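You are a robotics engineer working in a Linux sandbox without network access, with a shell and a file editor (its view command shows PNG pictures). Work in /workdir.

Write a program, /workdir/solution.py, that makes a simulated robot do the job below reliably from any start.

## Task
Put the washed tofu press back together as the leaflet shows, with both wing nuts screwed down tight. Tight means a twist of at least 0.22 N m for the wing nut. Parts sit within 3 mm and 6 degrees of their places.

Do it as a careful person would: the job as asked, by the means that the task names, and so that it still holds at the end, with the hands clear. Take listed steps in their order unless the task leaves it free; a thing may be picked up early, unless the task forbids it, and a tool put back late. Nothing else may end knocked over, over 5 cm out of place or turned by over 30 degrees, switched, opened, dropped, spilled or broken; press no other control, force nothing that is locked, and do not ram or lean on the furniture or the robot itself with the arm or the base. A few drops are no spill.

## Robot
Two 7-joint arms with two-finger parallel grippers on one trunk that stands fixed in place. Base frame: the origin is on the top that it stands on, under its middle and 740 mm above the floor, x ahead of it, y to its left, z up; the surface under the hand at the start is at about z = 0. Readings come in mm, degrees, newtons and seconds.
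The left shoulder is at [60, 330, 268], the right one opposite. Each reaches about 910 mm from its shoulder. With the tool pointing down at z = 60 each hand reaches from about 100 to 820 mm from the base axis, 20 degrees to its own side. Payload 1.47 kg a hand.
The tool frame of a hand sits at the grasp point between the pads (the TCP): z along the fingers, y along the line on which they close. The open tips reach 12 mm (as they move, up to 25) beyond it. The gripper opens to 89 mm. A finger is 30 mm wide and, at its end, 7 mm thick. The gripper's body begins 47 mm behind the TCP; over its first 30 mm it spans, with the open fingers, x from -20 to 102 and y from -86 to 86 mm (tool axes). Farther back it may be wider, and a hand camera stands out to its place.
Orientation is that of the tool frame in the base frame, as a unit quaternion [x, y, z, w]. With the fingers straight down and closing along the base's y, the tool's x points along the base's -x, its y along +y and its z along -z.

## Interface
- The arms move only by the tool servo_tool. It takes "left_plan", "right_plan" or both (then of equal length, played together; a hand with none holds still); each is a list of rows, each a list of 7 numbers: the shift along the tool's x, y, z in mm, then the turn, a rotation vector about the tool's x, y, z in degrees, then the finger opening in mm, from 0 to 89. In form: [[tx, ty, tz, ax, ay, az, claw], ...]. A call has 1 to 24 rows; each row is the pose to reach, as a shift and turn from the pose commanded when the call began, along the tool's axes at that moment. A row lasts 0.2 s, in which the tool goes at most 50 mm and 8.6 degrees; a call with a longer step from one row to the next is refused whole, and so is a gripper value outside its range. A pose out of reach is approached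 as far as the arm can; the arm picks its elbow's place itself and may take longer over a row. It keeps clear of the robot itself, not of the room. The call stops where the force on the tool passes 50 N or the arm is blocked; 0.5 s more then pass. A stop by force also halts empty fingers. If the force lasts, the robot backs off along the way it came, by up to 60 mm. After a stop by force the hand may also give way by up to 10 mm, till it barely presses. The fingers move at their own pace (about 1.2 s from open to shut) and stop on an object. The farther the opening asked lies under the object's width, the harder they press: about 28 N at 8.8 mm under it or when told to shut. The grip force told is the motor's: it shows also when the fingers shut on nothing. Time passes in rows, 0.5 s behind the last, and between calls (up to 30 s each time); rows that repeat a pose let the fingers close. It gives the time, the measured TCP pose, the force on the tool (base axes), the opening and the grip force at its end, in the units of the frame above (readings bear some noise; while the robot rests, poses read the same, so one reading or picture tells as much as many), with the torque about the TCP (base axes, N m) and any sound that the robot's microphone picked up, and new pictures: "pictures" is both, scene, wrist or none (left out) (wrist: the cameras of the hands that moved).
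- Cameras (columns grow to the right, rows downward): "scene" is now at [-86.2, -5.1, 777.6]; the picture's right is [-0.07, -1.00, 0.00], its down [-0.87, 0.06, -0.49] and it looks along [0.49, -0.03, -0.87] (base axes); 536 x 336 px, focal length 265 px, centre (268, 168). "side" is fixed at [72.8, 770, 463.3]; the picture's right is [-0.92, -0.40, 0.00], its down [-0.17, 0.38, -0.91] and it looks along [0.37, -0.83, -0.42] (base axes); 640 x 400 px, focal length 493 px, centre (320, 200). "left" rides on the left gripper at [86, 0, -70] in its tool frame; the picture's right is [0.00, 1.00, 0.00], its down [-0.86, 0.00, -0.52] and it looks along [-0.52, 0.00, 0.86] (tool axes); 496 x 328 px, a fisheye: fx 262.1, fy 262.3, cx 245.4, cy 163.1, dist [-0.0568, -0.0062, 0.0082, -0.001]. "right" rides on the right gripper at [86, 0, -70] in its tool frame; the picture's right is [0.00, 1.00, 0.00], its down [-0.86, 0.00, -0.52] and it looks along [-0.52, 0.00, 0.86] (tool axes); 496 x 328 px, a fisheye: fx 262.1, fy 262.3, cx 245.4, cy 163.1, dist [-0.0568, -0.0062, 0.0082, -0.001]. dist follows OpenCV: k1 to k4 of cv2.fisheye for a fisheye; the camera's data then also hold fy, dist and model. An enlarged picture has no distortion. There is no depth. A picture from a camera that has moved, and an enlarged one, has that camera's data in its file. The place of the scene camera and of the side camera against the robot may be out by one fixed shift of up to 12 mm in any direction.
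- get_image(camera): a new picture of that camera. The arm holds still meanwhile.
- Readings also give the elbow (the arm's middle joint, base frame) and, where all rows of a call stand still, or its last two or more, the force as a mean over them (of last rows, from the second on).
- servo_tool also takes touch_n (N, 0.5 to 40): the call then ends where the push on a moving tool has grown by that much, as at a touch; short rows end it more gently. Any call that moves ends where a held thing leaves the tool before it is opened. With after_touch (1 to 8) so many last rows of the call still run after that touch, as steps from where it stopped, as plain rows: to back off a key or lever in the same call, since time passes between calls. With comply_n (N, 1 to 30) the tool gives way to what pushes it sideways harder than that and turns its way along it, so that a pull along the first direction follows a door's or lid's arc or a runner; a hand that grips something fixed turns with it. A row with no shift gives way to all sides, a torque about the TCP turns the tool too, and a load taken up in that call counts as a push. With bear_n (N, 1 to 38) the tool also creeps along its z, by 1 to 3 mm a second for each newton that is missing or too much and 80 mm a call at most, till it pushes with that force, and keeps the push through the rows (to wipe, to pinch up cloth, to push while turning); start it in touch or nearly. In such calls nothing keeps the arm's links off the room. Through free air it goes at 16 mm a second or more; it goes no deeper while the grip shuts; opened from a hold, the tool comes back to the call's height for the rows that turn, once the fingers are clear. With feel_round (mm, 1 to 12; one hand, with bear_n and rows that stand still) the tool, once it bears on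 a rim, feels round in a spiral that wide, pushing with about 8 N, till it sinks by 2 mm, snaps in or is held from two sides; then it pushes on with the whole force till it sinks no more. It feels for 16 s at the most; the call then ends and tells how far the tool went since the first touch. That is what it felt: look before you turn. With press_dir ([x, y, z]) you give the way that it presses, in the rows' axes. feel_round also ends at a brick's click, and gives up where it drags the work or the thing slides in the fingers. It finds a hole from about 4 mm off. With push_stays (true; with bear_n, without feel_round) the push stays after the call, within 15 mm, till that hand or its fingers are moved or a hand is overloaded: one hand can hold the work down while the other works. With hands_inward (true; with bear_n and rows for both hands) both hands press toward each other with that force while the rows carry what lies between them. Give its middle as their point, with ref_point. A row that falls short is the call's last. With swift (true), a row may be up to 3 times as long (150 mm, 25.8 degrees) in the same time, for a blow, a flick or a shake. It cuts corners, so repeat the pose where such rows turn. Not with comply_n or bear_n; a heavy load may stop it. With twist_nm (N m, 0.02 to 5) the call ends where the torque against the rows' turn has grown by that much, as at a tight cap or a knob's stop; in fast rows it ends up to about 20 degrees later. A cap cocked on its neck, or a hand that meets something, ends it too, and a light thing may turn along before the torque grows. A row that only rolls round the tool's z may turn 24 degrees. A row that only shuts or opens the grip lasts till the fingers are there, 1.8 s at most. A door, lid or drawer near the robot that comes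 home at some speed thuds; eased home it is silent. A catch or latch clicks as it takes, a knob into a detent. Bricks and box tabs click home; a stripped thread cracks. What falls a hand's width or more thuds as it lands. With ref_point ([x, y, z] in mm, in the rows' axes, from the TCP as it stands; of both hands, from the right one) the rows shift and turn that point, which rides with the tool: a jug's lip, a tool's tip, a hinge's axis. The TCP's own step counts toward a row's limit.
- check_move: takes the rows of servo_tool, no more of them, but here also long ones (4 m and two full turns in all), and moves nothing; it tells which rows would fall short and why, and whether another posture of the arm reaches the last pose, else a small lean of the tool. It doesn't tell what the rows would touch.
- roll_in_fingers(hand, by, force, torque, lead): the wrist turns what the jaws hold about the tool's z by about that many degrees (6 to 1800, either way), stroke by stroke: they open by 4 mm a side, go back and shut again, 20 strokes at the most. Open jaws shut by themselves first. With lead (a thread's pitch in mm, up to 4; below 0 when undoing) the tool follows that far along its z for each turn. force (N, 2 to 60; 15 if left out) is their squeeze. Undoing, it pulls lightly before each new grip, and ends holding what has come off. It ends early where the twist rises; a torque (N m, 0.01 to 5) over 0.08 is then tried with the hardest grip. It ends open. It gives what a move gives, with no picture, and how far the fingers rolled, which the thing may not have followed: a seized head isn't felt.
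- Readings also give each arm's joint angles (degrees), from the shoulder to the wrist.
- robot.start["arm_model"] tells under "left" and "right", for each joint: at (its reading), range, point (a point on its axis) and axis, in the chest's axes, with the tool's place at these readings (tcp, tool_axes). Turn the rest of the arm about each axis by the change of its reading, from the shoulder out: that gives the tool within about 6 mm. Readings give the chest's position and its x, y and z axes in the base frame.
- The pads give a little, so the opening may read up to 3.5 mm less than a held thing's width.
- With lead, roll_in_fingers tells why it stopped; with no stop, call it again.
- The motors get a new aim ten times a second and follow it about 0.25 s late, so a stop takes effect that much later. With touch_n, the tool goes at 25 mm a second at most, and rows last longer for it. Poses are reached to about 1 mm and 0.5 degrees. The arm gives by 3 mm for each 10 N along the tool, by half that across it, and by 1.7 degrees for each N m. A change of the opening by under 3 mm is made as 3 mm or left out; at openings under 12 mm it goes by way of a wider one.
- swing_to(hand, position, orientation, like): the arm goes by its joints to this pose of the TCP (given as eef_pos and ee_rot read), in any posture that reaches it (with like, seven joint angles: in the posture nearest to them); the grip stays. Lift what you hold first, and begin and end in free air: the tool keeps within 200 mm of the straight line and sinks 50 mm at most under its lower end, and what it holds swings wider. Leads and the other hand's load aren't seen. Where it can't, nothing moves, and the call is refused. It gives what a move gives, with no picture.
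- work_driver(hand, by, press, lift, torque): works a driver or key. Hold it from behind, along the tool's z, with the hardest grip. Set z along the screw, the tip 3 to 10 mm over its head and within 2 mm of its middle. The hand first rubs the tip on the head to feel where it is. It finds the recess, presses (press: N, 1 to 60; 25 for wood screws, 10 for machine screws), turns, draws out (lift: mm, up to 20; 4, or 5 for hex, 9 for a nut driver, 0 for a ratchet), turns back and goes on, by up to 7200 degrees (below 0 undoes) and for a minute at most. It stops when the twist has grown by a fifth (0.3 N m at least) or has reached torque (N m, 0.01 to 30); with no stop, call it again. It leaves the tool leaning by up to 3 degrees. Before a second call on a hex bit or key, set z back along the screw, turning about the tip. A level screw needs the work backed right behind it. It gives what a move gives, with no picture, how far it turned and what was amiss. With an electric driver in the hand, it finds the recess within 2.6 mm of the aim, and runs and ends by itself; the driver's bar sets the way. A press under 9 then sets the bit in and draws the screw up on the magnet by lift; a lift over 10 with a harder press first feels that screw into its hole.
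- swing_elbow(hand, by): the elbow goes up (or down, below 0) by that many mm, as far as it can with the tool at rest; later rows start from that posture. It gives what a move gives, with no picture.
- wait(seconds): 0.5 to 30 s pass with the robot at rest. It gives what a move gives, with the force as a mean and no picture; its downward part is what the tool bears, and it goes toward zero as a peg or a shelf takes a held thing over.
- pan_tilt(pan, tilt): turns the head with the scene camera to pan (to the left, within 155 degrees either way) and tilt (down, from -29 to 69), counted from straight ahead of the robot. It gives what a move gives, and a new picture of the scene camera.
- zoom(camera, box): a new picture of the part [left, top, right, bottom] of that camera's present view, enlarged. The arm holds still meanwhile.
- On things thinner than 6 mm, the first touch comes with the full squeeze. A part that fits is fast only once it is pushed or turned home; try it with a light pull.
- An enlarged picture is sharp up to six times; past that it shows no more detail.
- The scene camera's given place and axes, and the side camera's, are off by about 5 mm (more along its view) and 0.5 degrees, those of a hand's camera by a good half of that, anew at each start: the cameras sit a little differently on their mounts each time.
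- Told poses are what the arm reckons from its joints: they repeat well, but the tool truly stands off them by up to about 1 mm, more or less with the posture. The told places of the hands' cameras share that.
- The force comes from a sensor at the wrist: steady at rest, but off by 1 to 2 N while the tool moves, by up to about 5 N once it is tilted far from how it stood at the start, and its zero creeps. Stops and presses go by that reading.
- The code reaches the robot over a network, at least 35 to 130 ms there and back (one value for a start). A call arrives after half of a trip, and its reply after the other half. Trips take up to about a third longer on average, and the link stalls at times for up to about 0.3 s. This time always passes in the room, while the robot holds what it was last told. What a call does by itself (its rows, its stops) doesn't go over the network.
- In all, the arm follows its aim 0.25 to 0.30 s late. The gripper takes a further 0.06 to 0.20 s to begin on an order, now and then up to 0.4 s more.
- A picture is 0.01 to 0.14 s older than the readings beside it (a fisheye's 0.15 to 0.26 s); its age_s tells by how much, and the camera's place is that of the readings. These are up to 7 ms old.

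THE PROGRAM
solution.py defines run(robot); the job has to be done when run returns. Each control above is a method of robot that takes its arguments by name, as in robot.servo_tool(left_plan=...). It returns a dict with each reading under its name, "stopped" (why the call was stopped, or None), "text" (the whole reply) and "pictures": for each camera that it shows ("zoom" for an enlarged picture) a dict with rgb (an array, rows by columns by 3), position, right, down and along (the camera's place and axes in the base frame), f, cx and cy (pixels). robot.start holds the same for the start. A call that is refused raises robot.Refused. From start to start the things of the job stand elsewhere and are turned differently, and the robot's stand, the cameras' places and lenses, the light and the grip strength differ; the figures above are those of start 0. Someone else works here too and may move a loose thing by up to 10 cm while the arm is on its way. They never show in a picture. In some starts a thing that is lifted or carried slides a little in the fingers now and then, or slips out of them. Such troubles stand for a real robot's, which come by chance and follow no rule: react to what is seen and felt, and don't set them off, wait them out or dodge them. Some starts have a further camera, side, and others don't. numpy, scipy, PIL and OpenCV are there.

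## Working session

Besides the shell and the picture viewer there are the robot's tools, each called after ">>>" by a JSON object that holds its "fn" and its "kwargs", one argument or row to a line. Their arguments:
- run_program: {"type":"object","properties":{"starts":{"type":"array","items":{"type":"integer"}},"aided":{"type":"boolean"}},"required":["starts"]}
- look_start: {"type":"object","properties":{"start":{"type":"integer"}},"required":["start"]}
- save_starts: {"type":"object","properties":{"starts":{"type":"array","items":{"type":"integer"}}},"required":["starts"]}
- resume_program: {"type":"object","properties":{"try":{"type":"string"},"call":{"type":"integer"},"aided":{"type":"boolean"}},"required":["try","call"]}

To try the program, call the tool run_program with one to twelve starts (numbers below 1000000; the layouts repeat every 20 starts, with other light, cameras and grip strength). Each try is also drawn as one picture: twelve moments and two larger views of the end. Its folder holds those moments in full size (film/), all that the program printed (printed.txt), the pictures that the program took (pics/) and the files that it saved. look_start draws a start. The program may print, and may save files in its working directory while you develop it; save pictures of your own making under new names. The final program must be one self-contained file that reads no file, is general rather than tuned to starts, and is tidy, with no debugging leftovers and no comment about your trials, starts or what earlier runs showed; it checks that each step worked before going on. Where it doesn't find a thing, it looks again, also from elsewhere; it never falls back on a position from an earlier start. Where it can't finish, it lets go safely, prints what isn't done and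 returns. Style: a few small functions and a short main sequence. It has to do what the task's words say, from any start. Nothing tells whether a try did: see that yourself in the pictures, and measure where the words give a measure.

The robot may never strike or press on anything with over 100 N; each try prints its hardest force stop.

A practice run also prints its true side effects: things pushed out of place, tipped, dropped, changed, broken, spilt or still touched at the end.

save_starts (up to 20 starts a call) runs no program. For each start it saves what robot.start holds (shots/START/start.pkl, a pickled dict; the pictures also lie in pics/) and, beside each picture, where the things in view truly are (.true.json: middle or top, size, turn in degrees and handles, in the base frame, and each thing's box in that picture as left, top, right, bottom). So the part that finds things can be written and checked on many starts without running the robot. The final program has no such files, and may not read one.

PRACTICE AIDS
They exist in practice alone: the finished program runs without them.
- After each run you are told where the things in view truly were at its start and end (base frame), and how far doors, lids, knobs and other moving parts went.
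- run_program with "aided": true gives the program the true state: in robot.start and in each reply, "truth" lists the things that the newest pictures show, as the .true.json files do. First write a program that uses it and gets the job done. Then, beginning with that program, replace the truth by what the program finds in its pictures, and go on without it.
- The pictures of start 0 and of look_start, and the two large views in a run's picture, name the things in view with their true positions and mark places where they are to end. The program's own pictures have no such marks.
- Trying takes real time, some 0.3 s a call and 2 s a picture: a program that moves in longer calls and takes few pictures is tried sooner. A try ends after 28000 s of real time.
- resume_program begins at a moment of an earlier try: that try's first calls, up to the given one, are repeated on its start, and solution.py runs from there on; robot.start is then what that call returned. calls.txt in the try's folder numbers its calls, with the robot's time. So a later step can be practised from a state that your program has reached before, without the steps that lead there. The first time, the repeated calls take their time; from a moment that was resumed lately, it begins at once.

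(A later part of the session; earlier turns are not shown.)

View /workdir/tmp/a.png

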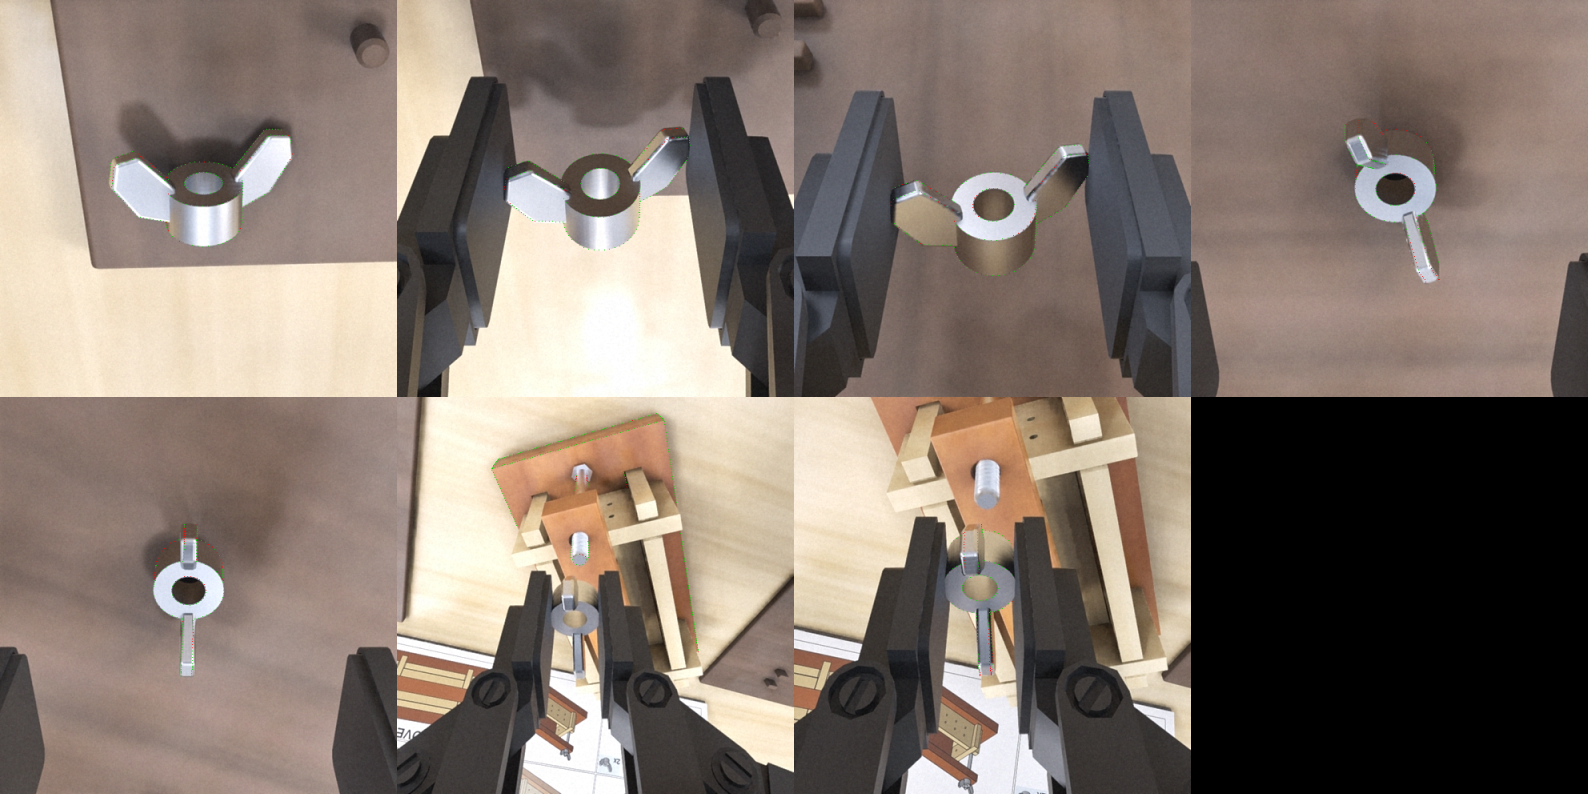

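```bash
cd /workdir/dev; ls -la; wc -l p*_*.py; cat p1_geom.py p2_shapes.py
```

```text
total 160
drwxr-xr-x 2 agent agent  4096 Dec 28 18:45 .
drwxr-xr-x 8 agent agent  4096 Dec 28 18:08 ..
-rw-r--r-- 1 agent agent   482 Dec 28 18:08 build.py
-rw-r--r-- 1 agent agent   621 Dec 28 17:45 dbg.py
-rw-r--r-- 1 agent agent  1060 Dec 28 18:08 debug.py
-rw-r--r-- 1 agent agent  2335 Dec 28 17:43 meas.py
-rw-r--r-- 1 agent agent   632 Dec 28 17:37 mont.py
-rw-r--r-- 1 agent agent  6093 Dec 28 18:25 p1_geom.py
-rw-r--r-- 1 agent agent  6753 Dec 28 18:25 p2_shapes.py
-rw-r--r-- 1 agent agent  7472 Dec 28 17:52 p3_fit.py
-rw-r--r-- 1 agent agent 11353 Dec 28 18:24 p5_arm.py
-rw-r--r-- 1 agent agent 10669 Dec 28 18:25 p6_cell.py
-rw-r--r-- 1 agent agent  7501 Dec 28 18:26 p7_task.py
-rw-r--r-- 1 agent agent  2804 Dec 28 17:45 parm.py
-rw-r--r-- 1 agent agent   291 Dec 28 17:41 pk.py
-rw-r--r-- 1 agent agent   629 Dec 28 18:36 res.py
-rw-r--r-- 1 agent agent  1296 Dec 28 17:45 t1.py
-rw-r--r-- 1 agent agent  1138 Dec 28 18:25 t10.py
-rw-r--r-- 1 agent agent   953 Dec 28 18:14 t11.py
-rw-r--r-- 1 agent agent  1206 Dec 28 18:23 t12.py
-rw-r--r-- 1 agent agent  3692 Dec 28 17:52 t2.py
-rw-r--r-- 1 agent agent   384 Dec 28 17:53 t3.py
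-rw-r--r-- 1 agent agent   885 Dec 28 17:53 t4.py
-rw-r--r-- 1 agent agent   948 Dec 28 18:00 t5.py
-rw-r--r-- 1 agent agent   327 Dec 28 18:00 t6.py
-rw-r--r-- 1 agent agent  1916 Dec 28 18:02 t7.py
-rw-r--r-- 1 agent agent   357 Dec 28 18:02 t8.py
-rw-r--r-- 1 agent agent   751 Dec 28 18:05 t9.py
-rw-r--r-- 1 agent agent   666 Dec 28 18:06 tr.py
-rw-r--r-- 1 agent agent  3347 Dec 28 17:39 x0.py
-rw-r--r-- 1 agent agent   956 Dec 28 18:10 x1.py
-rw-r--r-- 1 agent agent  3871 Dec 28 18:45 x2.py
  167 p1_geom.py
  156 p2_shapes.py
  136 p3_fit.py
  224 p5_arm.py
  217 p6_cell.py
  156 p7_task.py
 1056 total
import collections
import functools
import itertools

import cv2
import numpy as np
from scipy.optimize import least_squares
from scipy.spatial import ConvexHull
from scipy.spatial.transform import Rotation

# ---------------------------------------------------------------- poses (4 x 4 matrices, mm and degrees)

inv = np.linalg.inv
norm = np.linalg.norm


def shift(x=0.0, y=0.0, z=0.0):
    pose = np.eye(4)
    pose[:3, 3] = x, y, z
    return pose


def twist(six):
    """The pose for a shift and a rotation vector."""
    pose = shift(*six[:3])
    pose[:3, :3] = cv2.Rodrigues(np.radians(np.array(six[3:], float)))[0]
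    return pose


def untwist(pose):
    return np.r_[pose[:3, 3], Rotation.from_matrix(pose[:3, :3]).as_rotvec(degrees=True)]


def turn(axis, degrees):
    return twist([0, 0, 0] + [degrees * (axis == name) for name in "xyz"])


def apply(pose, points):
    return np.asarray(points, float) @ pose[:3, :3].T + pose[:3, 3]


def yaw_of(pose):
    return np.degrees(np.arctan2(pose[1, 0], pose[0, 0]))


def tilt_of(pose):
    return np.degrees(np.arccos(np.clip(pose[2, 2], -1, 1)))


def gap_between(a, b):
    """Distance and angle between two poses."""
    six = untwist(inv(a) @ b)
    return norm(six[:3]), norm(six[3:])


def unit(vectors):
    return vectors / np.maximum(norm(vectors, axis=-1, keepdims=True), 1e-9)


# ---------------------------------------------------------------- shapes

def circle(centre, radius, count=24, plane=(0, 1)):
    angles = np.arange(count) * 2 * np.pi / count
    points = np.tile(np.array(centre, float), (count, 1))
    points[:, plane[0]] += radius * np.cos(angles)
    points[:, plane[1]] += radius * np.sin(angles)
    return points


def rectangle(x, y, z, half_x, half_y):
    return [(x + a * half_x, y + b * half_y, z) for a, b in ((-1, -1), (1, -1), (1, 1), (-1, 1))]


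def box_corners(xs, ys, zs):
    return np.array(list(itertools.product(xs, ys, zs)), float)


class Shape:
    """A thing's visible edges, sampled as points with directions, and its convex solids."""

    def __init__(self, spacing=2.0):
        self.spacing = spacing
        self.points, self.ways, self.rods, self.solids = np.zeros((0, 3)), np.zeros((0, 3)), [], []
        self.hulls = []

    def edge(self, a, b):
        a, b = np.array(a, float), np.array(b, float)
        count = max(1, int(round(norm(b - a) / self.spacing)))
        steps = (np.arange(count)[:, None] + 0.5) / count
        self.points = np.vstack([self.points, a + steps * (b - a)])
        self.ways = np.vstack([self.ways, np.tile(unit(b - a), (count, 1))])

    def loop(self, corners):
        for a, b in zip(corners, np.roll(corners, -1, 0)):
            self.edge(a, b)

    def solid(self, corners):
        self.hulls.append(ConvexHull(np.array(corners, float)))
        self.solids.append(np.unique(self.hulls[-1].equations.round(5), axis=0))

    def corners(self):
        return np.vstack([hull.points for hull in self.hulls])

    def middle(self):
        return (self.corners.min(0) + self.corners.max(0)) / 2

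    def extent(self):
        return np.ptp(self.corners, axis=0) / 2

    def skin(self):
        """Points all over the surface, the closer together the nearer they are to the origin."""
        points = []
        for hull in self.hulls:
            for triangle in hull.points[hull.simplices]:
                count = int(norm(triangle - np.roll(triangle, 1, 0), axis=1).max() / 4) + 1
                a, b = np.nonzero(np.add.outer(np.arange(count + 1), np.arange(count + 1)) <= count)
                points.append(np.stack([a, b, count - a - b], 1) / count @ triangle)
        points = np.vstack(points)
        cell = 4.0 * 2 ** np.digitize(norm(points, axis=1), (60, 130))[:, None]
        kept = np.unique(np.c_[points // cell, cell], axis=0, return_index=True)[1]
        return np.vstack([self.corners, points[kept]])

    def block(self, half_x, half_y, low, high):
        foot, top = rectangle(0, 0, low, half_x, half_y), rectangle(0, 0, high, half_x, half_y)
        self.loop(foot)
        self.loop(top)
        for a, b in zip(foot, top):
            self.edge(a, b)
        self.solid(foot + top)

    def rod(self, x, radius, low, high):
        """An upright cylinder, whose outline depends on the view."""
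        self.rods.append((x, radius, low, high))
        self.solid(np.vstack([circle((x, 0, z), radius, 12) for z in (low, high)]))

    def edges_from(self, eye):
        points, ways = [self.points], [self.ways]
        for x, radius, low, high in self.rods:
            to_eye = eye[:2] - (x, 0)
            spread = np.arccos(min(1.0, radius / max(norm(to_eye), 1e-6)))
            heights = np.arange(low + self.spacing / 2, high, self.spacing)
            for angle in np.arctan2(to_eye[1], to_eye[0]) + np.array([-spread, spread]):
                line = np.tile([x + radius * np.cos(angle), radius * np.sin(angle), 0], (len(heights), 1))
                line[:, 2] = heights
                points.append(line)
                ways.append(np.tile([0, 0, 1.0], (len(heights), 1)))
        return np.vstack(points), np.vstack(ways)

    def hides(self, eye, points, margin):
        """Which points lie behind a solid, grown by the margin, as seen from the eye."""
        hidden = np.zeros(len(points), bool)
        for planes in self.solids:
            start = planes[:, :3] @ eye + planes[:, 3] - margin
            rate = (points - eye) @ planes[:, :3].T
            cross = -start / np.where(np.abs(rate) < 1e-9, 1e-9, rate)
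            enter = np.where(rate <= -1e-9, cross, 0).max(1)
            leave = np.where(rate > -1e-9, cross, 1).min(1)
            hidden |= np.maximum(enter, 0) < np.minimum(leave, 1)
        return hidden

    def distance(self, points):
        """A lower bound of each point's distance from the shape; below zero inside it."""
        return np.min([(planes[:, :3] @ points.T + planes[:, 3:]).max(0) for planes in self.solids], axis=0)
from p1_geom import *
# ---------------------------------------------------------------- the press, its surroundings and the hand
# Each part has its origin in the middle of its underside and its length along x.

PLATE_TOP, STUD_X, STUD_TOP, BAR_TOP = 23.7, 104.0, 136.0, 118.0
HUB_RADIUS, HUB_HEIGHT = 9.0, 11.3
WING = [(9, 3.2), (15.9, 6.2), (21.3, 15.4), (20.4, 21.0), (15.3, 22.1), (7.65, 12.8)]
SIDES = (-1, 1)


class Kind(Shape):
    """A shape with a name, the poses in which it looks the same, and the pairs of faces to take it by."""

    def __init__(self, name, spacing=2.0):
        super().__init__(spacing)
        self.name, self.twins, self.pinches = name, [np.eye(4), turn("z", 180)], []

    def allow_flip(self, height):
        self.twins += [twin @ shift(z=height) @ turn("x", 180) for twin in self.twins]

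    def pinch(self, frame, width, half_x, half_z):
        """Two faces that lie the width apart along the frame's y."""
        self.pinches.append((frame, width, half_x, half_z))


def make_base():
    base = Kind("base")
    base.block(124.7, 64.8, 0, PLATE_TOP)
    for side in SIDES:
        base.loop(rectangle(0, side * 37, PLATE_TOP, 95.7, 6.65))
        base.rod(side * STUD_X, 4, PLATE_TOP + 8, STUD_TOP - 1)
        base.loop(circle((side * STUD_X, 0, STUD_TOP), 3.2, 12))
        base.solid(np.vstack([circle((side * STUD_X, 0, z), 8, 6) for z in (PLATE_TOP, PLATE_TOP + 6)]))
        base.rod(side * 50, 4.1, PLATE_TOP + 1, PLATE_TOP + 8)
        base.loop(circle((side * 50, 0, PLATE_TOP + 7.7), 4.1, 12))
    return base


def make_floor():
    floor = Kind("slotted floor")
    floor.block(69, 29, 0, 12)
    for z in (0, 12):
        for side in SIDES:
            floor.loop(circle((side * 50, 0, z), 4.6, 16))
        for x in range(-30, 31, 15):
            floor.loop(rectangle(x, 0, z, 1.4, 20.8))
    floor.allow_flip(12)
    floor.pinch(shift(z=6), 58, 69, 6)
    return floor


def make_wall(name, half, height, notch, holes, notches_up):
    """notch is its inner side, its outer side and its depth; the mouth is bevelled."""
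    wall = Kind(name)
    inner, outer, depth = notch
    mouth, root, back, bevel = (height, height - depth, 0, height - 2) if notches_up else (0, depth, height, 2)
    outline = [(inner - 2, mouth), (inner, bevel), (inner, root), (outer, root), (outer, bevel), (outer + 2, mouth),
               (half, mouth), (half, back)]
    outline += [(-x, z) for x, z in outline[::-1]]
    for y in (-6, 6):
        wall.loop([(x, y, z) for x, z in outline])
        for (x, z), side in itertools.product(holes, SIDES):
            wall.loop(circle((side * x, y, z), 1.95, 8, (0, 2)))
    for x, z in outline:
        wall.edge((x, -6, z), (x, 6, z))
    ear = [(outer, back)] + outline[4:8]
    for piece in ([(x, z) for x in (-half, half) for z in (back, root)], ear, [(-x, z) for x, z in ear],
                  [(side * x, z) for side in SIDES for x, z in [(inner, back)] + outline[:2]]):
        wall.solid([(x, y, z) for x, z in piece for y in (-6, 6)])
    wall.pinch(shift(z=height / 2), 12, inner - 2 if notches_up else half, height / 2)
    wall.pinch(shift(z=height / 2) @ turn("x", 90), height, inner - 2 if notches_up else half, 6)
    return wall


def make_lid():
    lid = Kind("lid")
    lid.block(69, 30, 0, 12)
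    lid.block(39.5, 9.8, 12, 66)
    lid.pinch(shift(z=39), 20, 38, 27)
    return lid


def make_bar():
    bar = Kind("cross bar")
    bar.block(122, 14, 0, 16)
    for side, z in itertools.product(SIDES, (0, 16)):
        bar.loop(circle((side * STUD_X, 0, z), 5, 16))
    bar.allow_flip(16)
    bar.pinch(shift(z=8), 28, 122, 8)
    return bar


def make_nut():
    nut = Kind("wing nut", 0.8)
    nut.rod(0, HUB_RADIUS, 0, HUB_HEIGHT)
    for z in (0, HUB_HEIGHT):
        nut.loop(circle((0, 0, z), HUB_RADIUS, 48))
        nut.loop(circle((0, 0, z), 4.4, 32))
    for side in SIDES:
        faces = [[(side * x, y, z) for x, z in WING] for y in (-1.4, 1.4)]
        for face in faces:
            for a, b in zip(face, face[1:]):
                nut.edge(a, b)
        nut.solid(faces[0] + faces[1])
    return nut


def make_board(name, studs):
    """A drying board with its cleats, rails and pins, each given as x, y, half length and half width."""
    board = Kind(name, 4.0)
    board.block(135, 142.5, 0, 8)
    for x, y, half_x, half_y in studs:
        board.loop(rectangle(x, y, 17, half_x, half_y))
        board.solid(box_corners((x - half_x, x + half_x), (y - half_y, y + half_y), (8, 18)))
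    board.twins = [np.eye(4)]
    return board


def make_leaflet():
    """The leaflet leans back from its lower edge, which runs along y."""
    leaflet = Kind("leaflet", 6.0)
    face = [(0, -210, 2), (0, 210, 2), (153, 210, 267), (153, -210, 267)]
    leaflet.loop(face)
    leaflet.solid(face + rectangle(96, 0, 0, 97, 210))
    leaflet.twins = [np.eye(4)]
    return leaflet


BASE, FLOOR, LID, BAR, NUT, LEAFLET = make_base(), make_floor(), make_lid(), make_bar(), make_nut(), make_leaflet()
LONG_WALL = make_wall("long wall", 95, 60, (69.7, 82.3, 30), [(x, z) for x in (15, 45) for z in (24, 42)], True)
SHORT_WALL = make_wall("short wall", 56, 55, (30.65, 43.4, 25.9), [(14, 19.3), (14, 37.4)], False)
FIRST_BOARD = make_board("first board", [(x, y + d, 6, 3) for x in (-60, 60) for y in (15, 95) for d in (-9.5, 9.5)]
                         + [(-85, -85, 4, 20), (5, -85, 4, 20), (90, -85, 3, 3)])
SECOND_BOARD = make_board("second board", [(x + d, y, 3, 6) for x in (-95, -30) for y in (-83, -47) for d in (-9.5, 9.5)]
                          + [(-70, 112, 4, 14), (70, 112, 4, 14), (70, -70, 3, 3)])


def finger_reach(opening):
    """How far the finger tips stand beyond the TCP."""
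    return np.sqrt(55 ** 2 - (opening / 2 - 9.035) ** 2) - 30.04


@functools.lru_cache(None)
def hand_shape(opening, whole=True):
    """The gripper in its tool frame; without the whole, only what its own camera can see."""
    hand, half, tip = Shape(), opening / 2, finger_reach(opening)
    for side in SIDES:
        for levels in (((0, 7), (12, 7)), ((12, 9), (22, 13), (38, 13)), ((38, 20), (70, 42), (95, 44))):
            hand.solid(np.vstack([box_corners((-15, 15), (side * half, side * (half + thick)), [tip - back])
                                  for back, thick in levels]))
    hand.solid(rectangle(0, 0, -47, 24, 50) + rectangle(0, 0, -85, 36, 55) + rectangle(0, 0, -150, 41, 51))
    if whole:
        hand.solid(box_corners((-61, -30), (-20, 20), (-128, -77)))
        hand.solid(np.vstack([box_corners((70, 113), (-17, 17), (-105, -62)), box_corners([35], (-17, 17), (-150, -115))]))
        hand.solid(np.vstack([circle((0, 0, z), radius, 12) for z, radius in ((-150, 45), (-170, 60), (-260, 50))]))
    return hand
```

```bash
cd /workdir/dev; cat p3_fit.py p5_arm.py
```

```text
from p1_geom import *
# ---------------------------------------------------------------- pictures and edge fitting

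class View:
    """A picture without distortion, with the pose of its camera."""

    def __init__(self, picture, correction=np.eye(4), blockers=()):
        told = shift(*picture["position"])
        axes = np.array([picture["right"], picture["down"], picture["along"]]).T
        told[:3, :3] = Rotation.from_matrix(axes).as_matrix()
        self.told, self.pose = told, told @ correction
        self.f, self.centre = picture["f"], np.array([picture["cx"], picture["cy"]]) - 0.5
        self.rgb = picture["rgb"].astype(np.float32)
        self.smooth = cv2.GaussianBlur(self.rgb, (0, 0), 0.7)
        self.blockers = list(blockers)

    def project(self, points):
        local = apply(inv(self.pose), points)
        return local[..., :2] / np.maximum(local[..., 2:], 1.0) * self.f + self.centre

    def contains(self, pixels, border=3):
        return ((pixels > border) & (pixels < np.array(self.rgb.shape[1::-1]) - 1 - border)).all(-1)

    def sample(self, pixels):
        pixels = pixels.astype(np.float32)
        return cv2.remap(self.smooth, pixels[..., 0], pixels[..., 1], cv2.INTER_CUBIC,
                         borderMode=cv2.BORDER_REPLICATE)

    def blocked(self, points, others=()):
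        """Which points are hidden by the hand or by the other things."""
        hidden = np.zeros(len(points), bool)
        for shape, pose in self.blockers + list(others):
            back = inv(pose)
            hidden |= shape.hides(apply(back, self.pose[:3, 3]), apply(back, points), 1.0)
        return hidden

    def visible_edges(self, shape, pose, others=()):
        eye = apply(inv(pose), self.pose[:3, 3])
        points, ways = shape.edges_from(eye)
        keep = self.contains(self.project(apply(pose, points)))
        keep &= np.abs((unit(points - eye) * ways).sum(1)) < 0.96
        points, ways = points[keep], ways[keep]
        keep = ~shape.hides(eye, points, -0.08) & ~self.blocked(apply(pose, points), others)
        return points[keep], ways[keep]

    def slopes(self, points, ways, reach):
        """How sharply the colour changes across each edge point, in steps of half a pixel to either side."""
        pixels = self.project(points)
        along = unit(self.project(points + 0.1 * ways) - pixels)
        normals = along[:, ::-1] * (1, -1)
        steps = np.arange(-np.ceil(reach) - 1.5, np.ceil(reach) + 1.6, 0.5)
        line = pixels[:, None] + steps[:, None] * normals[:, None]
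        profile = sum(self.sample(line + side * along[:, None]) for side in (-1.5, 0, 1.5)) / 3
        slope = norm(profile[:, 2:] - profile[:, :-2], axis=2) / (profile[:, 1:-1].mean(2) + 100) * 100
        return pixels, normals, steps[1:-1], slope

    def match_edges(self, points, ways, reach):
        """For each edge point: its pixel, its normal, and the offset and strength of the edge found along that."""
        pixels, normals, steps, slope = self.slopes(points, ways, reach)
        before, here, after = slope[:, :-2], slope[:, 1:-1], slope[:, 2:]
        places = steps[1:-1] + 0.25 * np.clip((after - before) / np.maximum(2 * here - before - after, 1e-6), -1, 1)
        merit = ((here >= before) & (here > after)) * np.minimum(here, 30) * np.exp(-2 * (places / reach) ** 2)
        best = np.arange(len(points)), merit.argmax(1)
        return pixels, normals, places[best], here[best] * (merit[best] > 0)

    def sensitivity(self, pose, points, pixels, normals):
        """Pixels that each edge point moves along its normal for each mm and degree of the pose."""
        moved = [self.project(apply(pose @ twist(0.05 * step), points)) for step in np.eye(6)]
        return np.stack([((m - pixels) * normals).sum(1) / 0.05 for m in moved], 1)

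    def scale_at(self, points):
        return self.f / np.median(apply(inv(self.pose), points)[:, 2])


def search(shape, guess, view, spread, others=()):
    """The pose within about twice the spread of the guess whose edges meet the most contrast."""
    points, ways = view.visible_edges(shape, guess, others)
    if len(points) < 12:
        return guess
    random = np.random.default_rng(0)
    chosen = random.permutation(len(points))[:250]
    points, ways = points[chosen], ways[chosen]
    world, turned = apply(guess, points), ways @ guess[:3, :3].T
    rows = view.sensitivity(guess, points, *view.slopes(world, turned, 1)[:2]) * spread
    reach = float(np.clip(2.5 * np.percentile(norm(rows, axis=1), 90), 3, 80))
    _, _, steps, slope = view.slopes(world, turned, reach)
    contrast = np.clip((slope - 1.5) / 9, 0, 1).astype(np.float32) ** 0.7
    tries, width = random.normal(size=(3000, 6)), reach / 6
    for _ in range(6):
        size = 2 * int(width) + 1
        soft = cv2.blur(cv2.dilate(contrast, np.ones((1, size))), (size, 1))
        soft -= soft.mean(1, keepdims=True)
        columns = np.clip(np.round((tries @ rows.T - steps[0]) * 2), 0, len(steps) - 1).astype(int)
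        score = soft[np.arange(len(points)), columns].mean(1) - 0.004 * (tries ** 2).sum(1)
        best = tries[np.argsort(-score)[:25]]
        width *= 0.6
        wander = np.linalg.cholesky(inv(rows.T @ rows / len(rows) / max(width, 0.5) ** 2 + 4 * np.eye(6)))
        tries = np.vstack([best, np.repeat(best, 40, 0) + 0.6 * random.normal(size=(1000, 6)) @ wander.T])
    return guess @ twist(best[0] * spread)


def fit(shape, guess, views, spread, others=()):
    """Finds a pose near the guess from the edges in the views, of which the first should be the widest.

    spread tells how far the guess may be out along and about the shape's axes.
    Gives the pose, the share of its edges that were found, and the information that the edges held.
    """
    spread = np.array(spread, float)
    prior = np.diag(1.0 / spread ** 2)
    pose, share, information = search(shape, guess, views[0], spread, others), 0.0, np.zeros((6, 6))
    for stage in range(6):
        if stage % 3 == 0:
            edges = [view.visible_edges(shape, pose, others) for view in views]
        rows, offsets, weights, limits, hits = [], [], [], [], []
        for view, (points, ways) in zip(views, edges):
            if len(points) == 0:
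                continue
            scale = view.scale_at(apply(pose, points))
            width = max(2.0, 0.45 * scale) * (1 + 2 * 0.5 ** stage)
            pixels, normals, offset, strength = view.match_edges(apply(pose, points), ways @ pose[:3, :3].T, width)
            rows.append(view.sensitivity(pose, points, pixels, normals))
            offsets.append(offset)
            weights.append(np.clip((strength - 1.5) / 6, 0, 1))
            limits.append(np.full(len(offset), width / 4))
            hits.append((strength > 3) & (np.abs(offset) < max(1.0, 0.3 * scale)))
        if sum(map(len, rows)) < 12:
            return guess, 0.0, information
        rows, offsets, weights, limits = map(np.concatenate, (rows, offsets, weights, limits))
        step = np.zeros(6)
        for loose in (3, 1.5, 1, 1):
            weight = weights / (1 + ((offsets - rows @ step) / (loose * limits)) ** 2) / (2 * limits) ** 2
            information = (rows.T * weight) @ rows
            step = np.linalg.solve(information + prior,
                                   rows.T @ (weight * offsets) - prior @ untwist(inv(guess) @ pose))
        pose, share = pose @ twist(step), np.concatenate(hits).mean()
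    return pose, share, information
from p2_shapes import *
from p3_fit import *
# ---------------------------------------------------------------- the arms

MOUNT = shift(86.2, 0, -70.5) @ turn("y", -31.1) @ turn("z", 90)
OPEN = 89


class Trouble(Exception):
    """A step did not work out."""


def upright(x, y, z, yaw):
    return shift(x, y, z) @ turn("z", yaw)


def pointing_down(x, y, z, yaw, lean=0.0):
    """A tool pose with the camera on the side of the yaw."""
    return upright(x, y, z, yaw) @ turn("x", 180) @ turn("y", lean)


def raised(pose, height):
    return shift(z=height) @ pose


class Chain:
    """An arm's kinematics, for many postures at once."""

    def __init__(self, model, chest):
        self.rest, self.limits = np.array(model["at"]), np.array(model["range"]) + (4, -4)
        self.points, self.axes = apply(chest, model["point"]), unit(np.array(model["axis"])) @ chest[:3, :3].T
        self.tool = shift(*model["tcp"])
        self.tool[:3, :3] = Rotation.from_matrix(np.array(model["tool_axes"]).T).as_matrix()
        self.tool = chest @ self.tool

    def forward(self, angles):
        """The tool's poses, and each joint's place and axis."""
        frames, points, axes = np.tile(np.eye(4), (len(angles), 1, 1)), [], []
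        for point, axis, angle in zip(self.points, self.axes, np.radians(angles - self.rest).T):
            points.append(frames[:, :3, :3] @ point + frames[:, :3, 3])
            axes.append(frames[:, :3, :3] @ axis)
            step = np.tile(np.eye(4), (len(angles), 1, 1))
            step[:, :3, :3] = Rotation.from_rotvec(angle[:, None] * axis).as_matrix()
            step[:, :3, 3] = point - step[:, :3, :3] @ point
            frames = frames @ step
        return frames @ self.tool, np.stack(points, 1), np.stack(axes, 1)

    def links(self, angles):
        """Points along the forearm and the wrist."""
        tools, points, axes = self.forward(angles)
        elbow, wrist = points[:, 3], points[:, 5]
        forearm = axes[:, 4] * ((elbow - wrist) * axes[:, 4]).sum(1, keepdims=True)
        neck = tools[:, :3, 3] - 240 * tools[:, :3, 2]
        return np.stack([wrist + part * forearm for part in np.linspace(0, 1, 8)] + [elbow, points[:, 6], neck], 1)

    def housing(self, points, axes):
        """Where the upper arm starts, to one side of the shoulder."""
        return points[..., 1, :] + 90 * axes[..., 1, :] * np.sign(self.axes[0, 2])

    def clears_itself(self, angles, carried):
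        """Whether the points that the tool carries stay off the shoulder and the upper arm."""
        tools, points, axes = self.forward(angles)
        spots = carried @ tools[:, :3, :3].transpose(0, 2, 1) + tools[:, None, :3, 3]
        housing, clear = self.housing(points, axes), np.ones(len(angles), bool)
        for end in (points[:, 1], points[:, 2]):
            span, offsets = (end - housing)[:, None], spots - housing[:, None]
            along = np.clip((offsets * span).sum(2, keepdims=True) / (span ** 2).sum(2, keepdims=True), 0, 1)
            clear &= norm(offsets - along * span, axis=2).min(1) > 66
        return clear

    def bulk(self, angles):
        """The room that the upper arm and the forearm take in one posture, with the margin that the robot keeps."""
        _, (points,), (axes,) = self.forward(angles[None])
        housing = self.housing(points, axes)
        ball = 80 * unit(np.delete(box_corners(*[(-1, 0, 1)] * 3), 13, 0))
        bulk = Shape()
        for ends in ([points[1], housing], [housing, points[2]], [points[3], points[5]], [points[5], points[6]]):
            bulk.solid(np.vstack([end + ball for end in ends]))
        return bulk

    def solve(self, goals, seeds):
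        """Joint angles for each goal, keeping the elbow's swivel near its seed, and whether they reach it."""
        angles = seeds.copy()
        for count in range(45):
            tools, points, axes = self.forward(angles)
            turns = Rotation.from_matrix(goals[:, :3, :3] @ tools[:, :3, :3].transpose(0, 2, 1)).as_rotvec()
            error = np.c_[goals[:, :3, 3] - tools[:, :3, 3], 200 * turns]
            rates = np.concatenate([np.cross(axes, tools[:, None, :3, 3] - points), 200 * axes], 2)
            pinned = (angles <= self.limits[:, 0]) | (angles >= self.limits[:, 1])
            pinned[:, 6] = False
            rates[pinned] *= 0.3
            swivel = np.zeros_like(angles)
            swivel[:, 2] = np.radians(seeds - angles)[:, 2] * 0.2 * (count < 30)
            error_left = error - np.einsum("nj,njk->nk", swivel, rates)
            push = np.linalg.solve(rates.transpose(0, 2, 1) @ rates + 100 * np.eye(6), error_left[..., None])
            step = np.degrees((rates @ push)[..., 0] + swivel)
            angles += step * np.minimum(1, 20 / np.maximum(np.abs(step).max(1, keepdims=True), 1e-9))
            angles[:, :6] = np.clip(angles[:, :6], *self.limits[:6].T)
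        angles[:, 6] = (angles[:, 6] + 180) % 360 - 180
        return angles, (norm(error, axis=1) < 1) & (np.abs(angles[:, 6]) < self.limits[6, 1])

    def postures(self, goals):
        """Several postures for each goal, with how awkward they are; infinite where they don't reach it."""
        styles = np.array([(0, 0, 70), (50, 0, 70), (-50, 0, 70), (30, 140, -40), (-30, -140, -40),
                           (30, -140, -40), (-30, 140, -40)], float)
        away = goals[:, :3, 3] - 250 * goals[:, :3, 2] - self.points[0]
        seeds = np.tile([0.0, 10, 0, 130, 0, 0, 0], (len(goals), len(styles), 1))
        seeds[..., 0] = np.degrees(np.arctan2(away[:, 1:2], away[:, :1])) * np.sign(self.axes[0, 2]) - styles[:, 0]
        seeds[..., 2], seeds[..., 4], seeds[..., 5] = styles.T
        angles, reached = self.solve(np.repeat(goals, len(styles), 0), seeds.reshape(-1, 7))
        slack = np.minimum(angles - self.limits[:, 0], self.limits[:, 1] - angles)
        awkward = (np.exp(-slack / 6).sum(1) * 4 + (angles[:, 2] / 60) ** 2 + (angles[:, 4] / 120) ** 2
                   + 3 * np.exp(-np.abs(angles[:, 5]) / 12) + 8 * np.exp((10 - angles[:, 3]) / 30))
        return angles.reshape(len(goals), -1, 7), np.where(reached, awkward, np.inf).reshape(len(goals), -1)


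class Arm:
    """One arm with its gripper and its camera."""

    def __init__(self, robot, name):
        self.robot, self.name, self.reply = robot, name, robot.start
        chest = shift(*robot.start["chest position"])
        chest[:3, :3] = np.array(robot.start["chest axes"]).T
        self.chain = Chain(robot.start["arm_model"][name], chest)
        self.shoulder = self.chain.points[0]
        self.side = np.sign(self.shoulder[1])
        self.rest_pose = pointing_down(self.shoulder[0] - 60, self.shoulder[1] + 400 * self.side, 240, 60 * self.side)
        self.lens = robot.start["pictures"][name]
        self.aim, self.opening = self.pose, OPEN
        self.correction = np.eye(4)
        self.held, self.hold = None, None
        self.refused = []

    def reading(self, name):
        return np.array(self.reply[f"{self.name}_{name}"])

    @property
    def pose(self):
        pose = shift(*self.reading("eef_pos"))
        pose[:3, :3] = Rotation.from_quat(self.reading("ee_rot")).as_matrix()
        return pose

    @property
    def angles(self):
        return self.reading("joint angles")

    @property
    def gap(self):
        return float(self.reading("finger_gap"))

    def rows_to(self, goal, step, degrees):
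        six = untwist(inv(self.aim) @ goal)
        count = int(max(1, np.ceil(norm(six[:3]) / step), np.ceil(norm(six[3:]) / degrees)))
        return [[*(six * (row + 1) / count), self.opening] for row in range(min(count, 24))], count <= 24

    def play(self, rows, **options):
        """Runs the rows; tells whether they ran to their end."""
        self.reply = self.robot.servo_tool(**{f"{self.name}_plan": np.array(rows, float).tolist()}, **options)
        self.aim = self.aim @ twist(rows[-1][:6])
        distance, angle = gap_between(self.aim, self.pose)
        arrived = not self.reply["stopped"] and distance < 4 and angle < 3
        if not arrived or "bear_n" in options or "comply_n" in options:
            self.aim = self.pose
        return arrived

    def line(self, goal, step=30.0, degrees=8.0, **options):
        """Moves straight to the goal; tells whether it got there."""
        while True:
            rows, last = self.rows_to(goal, step, degrees)
            arrived = self.play(rows, **options)
            if last or not arrived:
                return arrived

    def reaches(self, goal):
        rows = np.array(self.rows_to(goal, 15, 8)[0]).tolist()
        return "fall short" not in self.robot.check_move(**{f"{self.name}_plan": rows})["text"]

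    def go(self, goal, step=30.0):
        if not self.line(goal, step):
            raise Trouble(f"the {self.name} hand was held up: {self.reply['stopped'] or 'out of reach'}")

    def fingers(self, opening):
        self.opening = float(np.clip(opening, 0, OPEN))
        self.play([[0, 0, 0, 0, 0, 0, self.opening]])

    def swing(self, goal, angles):
        """Goes by the joints; where the robot refuses, the way is taken in halves."""
        try:
            self.reply = self.robot.swing_to(hand=self.name, position=goal[:3, 3].tolist(), like=angles.tolist(),
                                             orientation=Rotation.from_matrix(goal[:3, :3]).as_quat().tolist())
        except self.robot.Refused as refusal:
            note("swing refused", self.angles, angles)  #D
            if np.abs(angles - self.angles)[:6].max() < 25:
                raise Trouble(f"the {self.name} arm finds no way: {refusal}") from None
            middle = (self.angles + angles) / 2
            self.swing(self.chain.forward(middle[None])[0][0], middle)
            self.swing(goal, angles)
        self.aim = self.pose
        if self.reply["stopped"]:
            raise Trouble(f"the {self.name} arm was held up: {self.reply['stopped']}")

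    def box_round(self, points):
        """The part of the fisheye picture whose enlargement shows the points."""
        local = apply(inv(self.pose @ MOUNT @ self.correction), points)
        flat = np.clip(local[:, :2] / np.maximum(local[:, 2:], 20), -0.85, 0.85)
        half = np.ptp(flat, axis=0).max() / 2 + 0.06
        square = (flat.min(0) + flat.max(0)) / 2 + half * np.array([(-1, -1), (1, -1), (1, 1), (-1, 1)])
        angles = np.arctan(norm(square, axis=1, keepdims=True))
        pixels = unit(square) * angles * (1 + self.lens["dist"][0] * angles ** 2) * self.lens["f"]
        columns, rows = np.sort(pixels + (self.lens["cx"], self.lens["cy"]), axis=0).T
        height, width = self.lens["rgb"].shape[:2]
        left, top = np.clip([columns[1], rows[1]], 0, [width - 40, height - 40])
        right, bottom = np.clip([columns[2], rows[2]], [left + 40, top + 40], [width, height])
        return [float(value) for value in (left, top, right, bottom)]

    def look(self, points):
        self.reply = self.robot.wait(seconds=0.5)
        picture = self.robot.zoom(camera=self.name, box=self.box_round(points))["pictures"]["zoom"]
        view = View(picture, self.correction)
        view.tool = view.told @ inv(MOUNT)
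        view.gap = self.gap  #D
        view.eef = untwist(inv(view.tool) @ self.pose)  #D
        view.blockers = [(hand_shape(round(self.gap), False), view.tool)]
        return view
```

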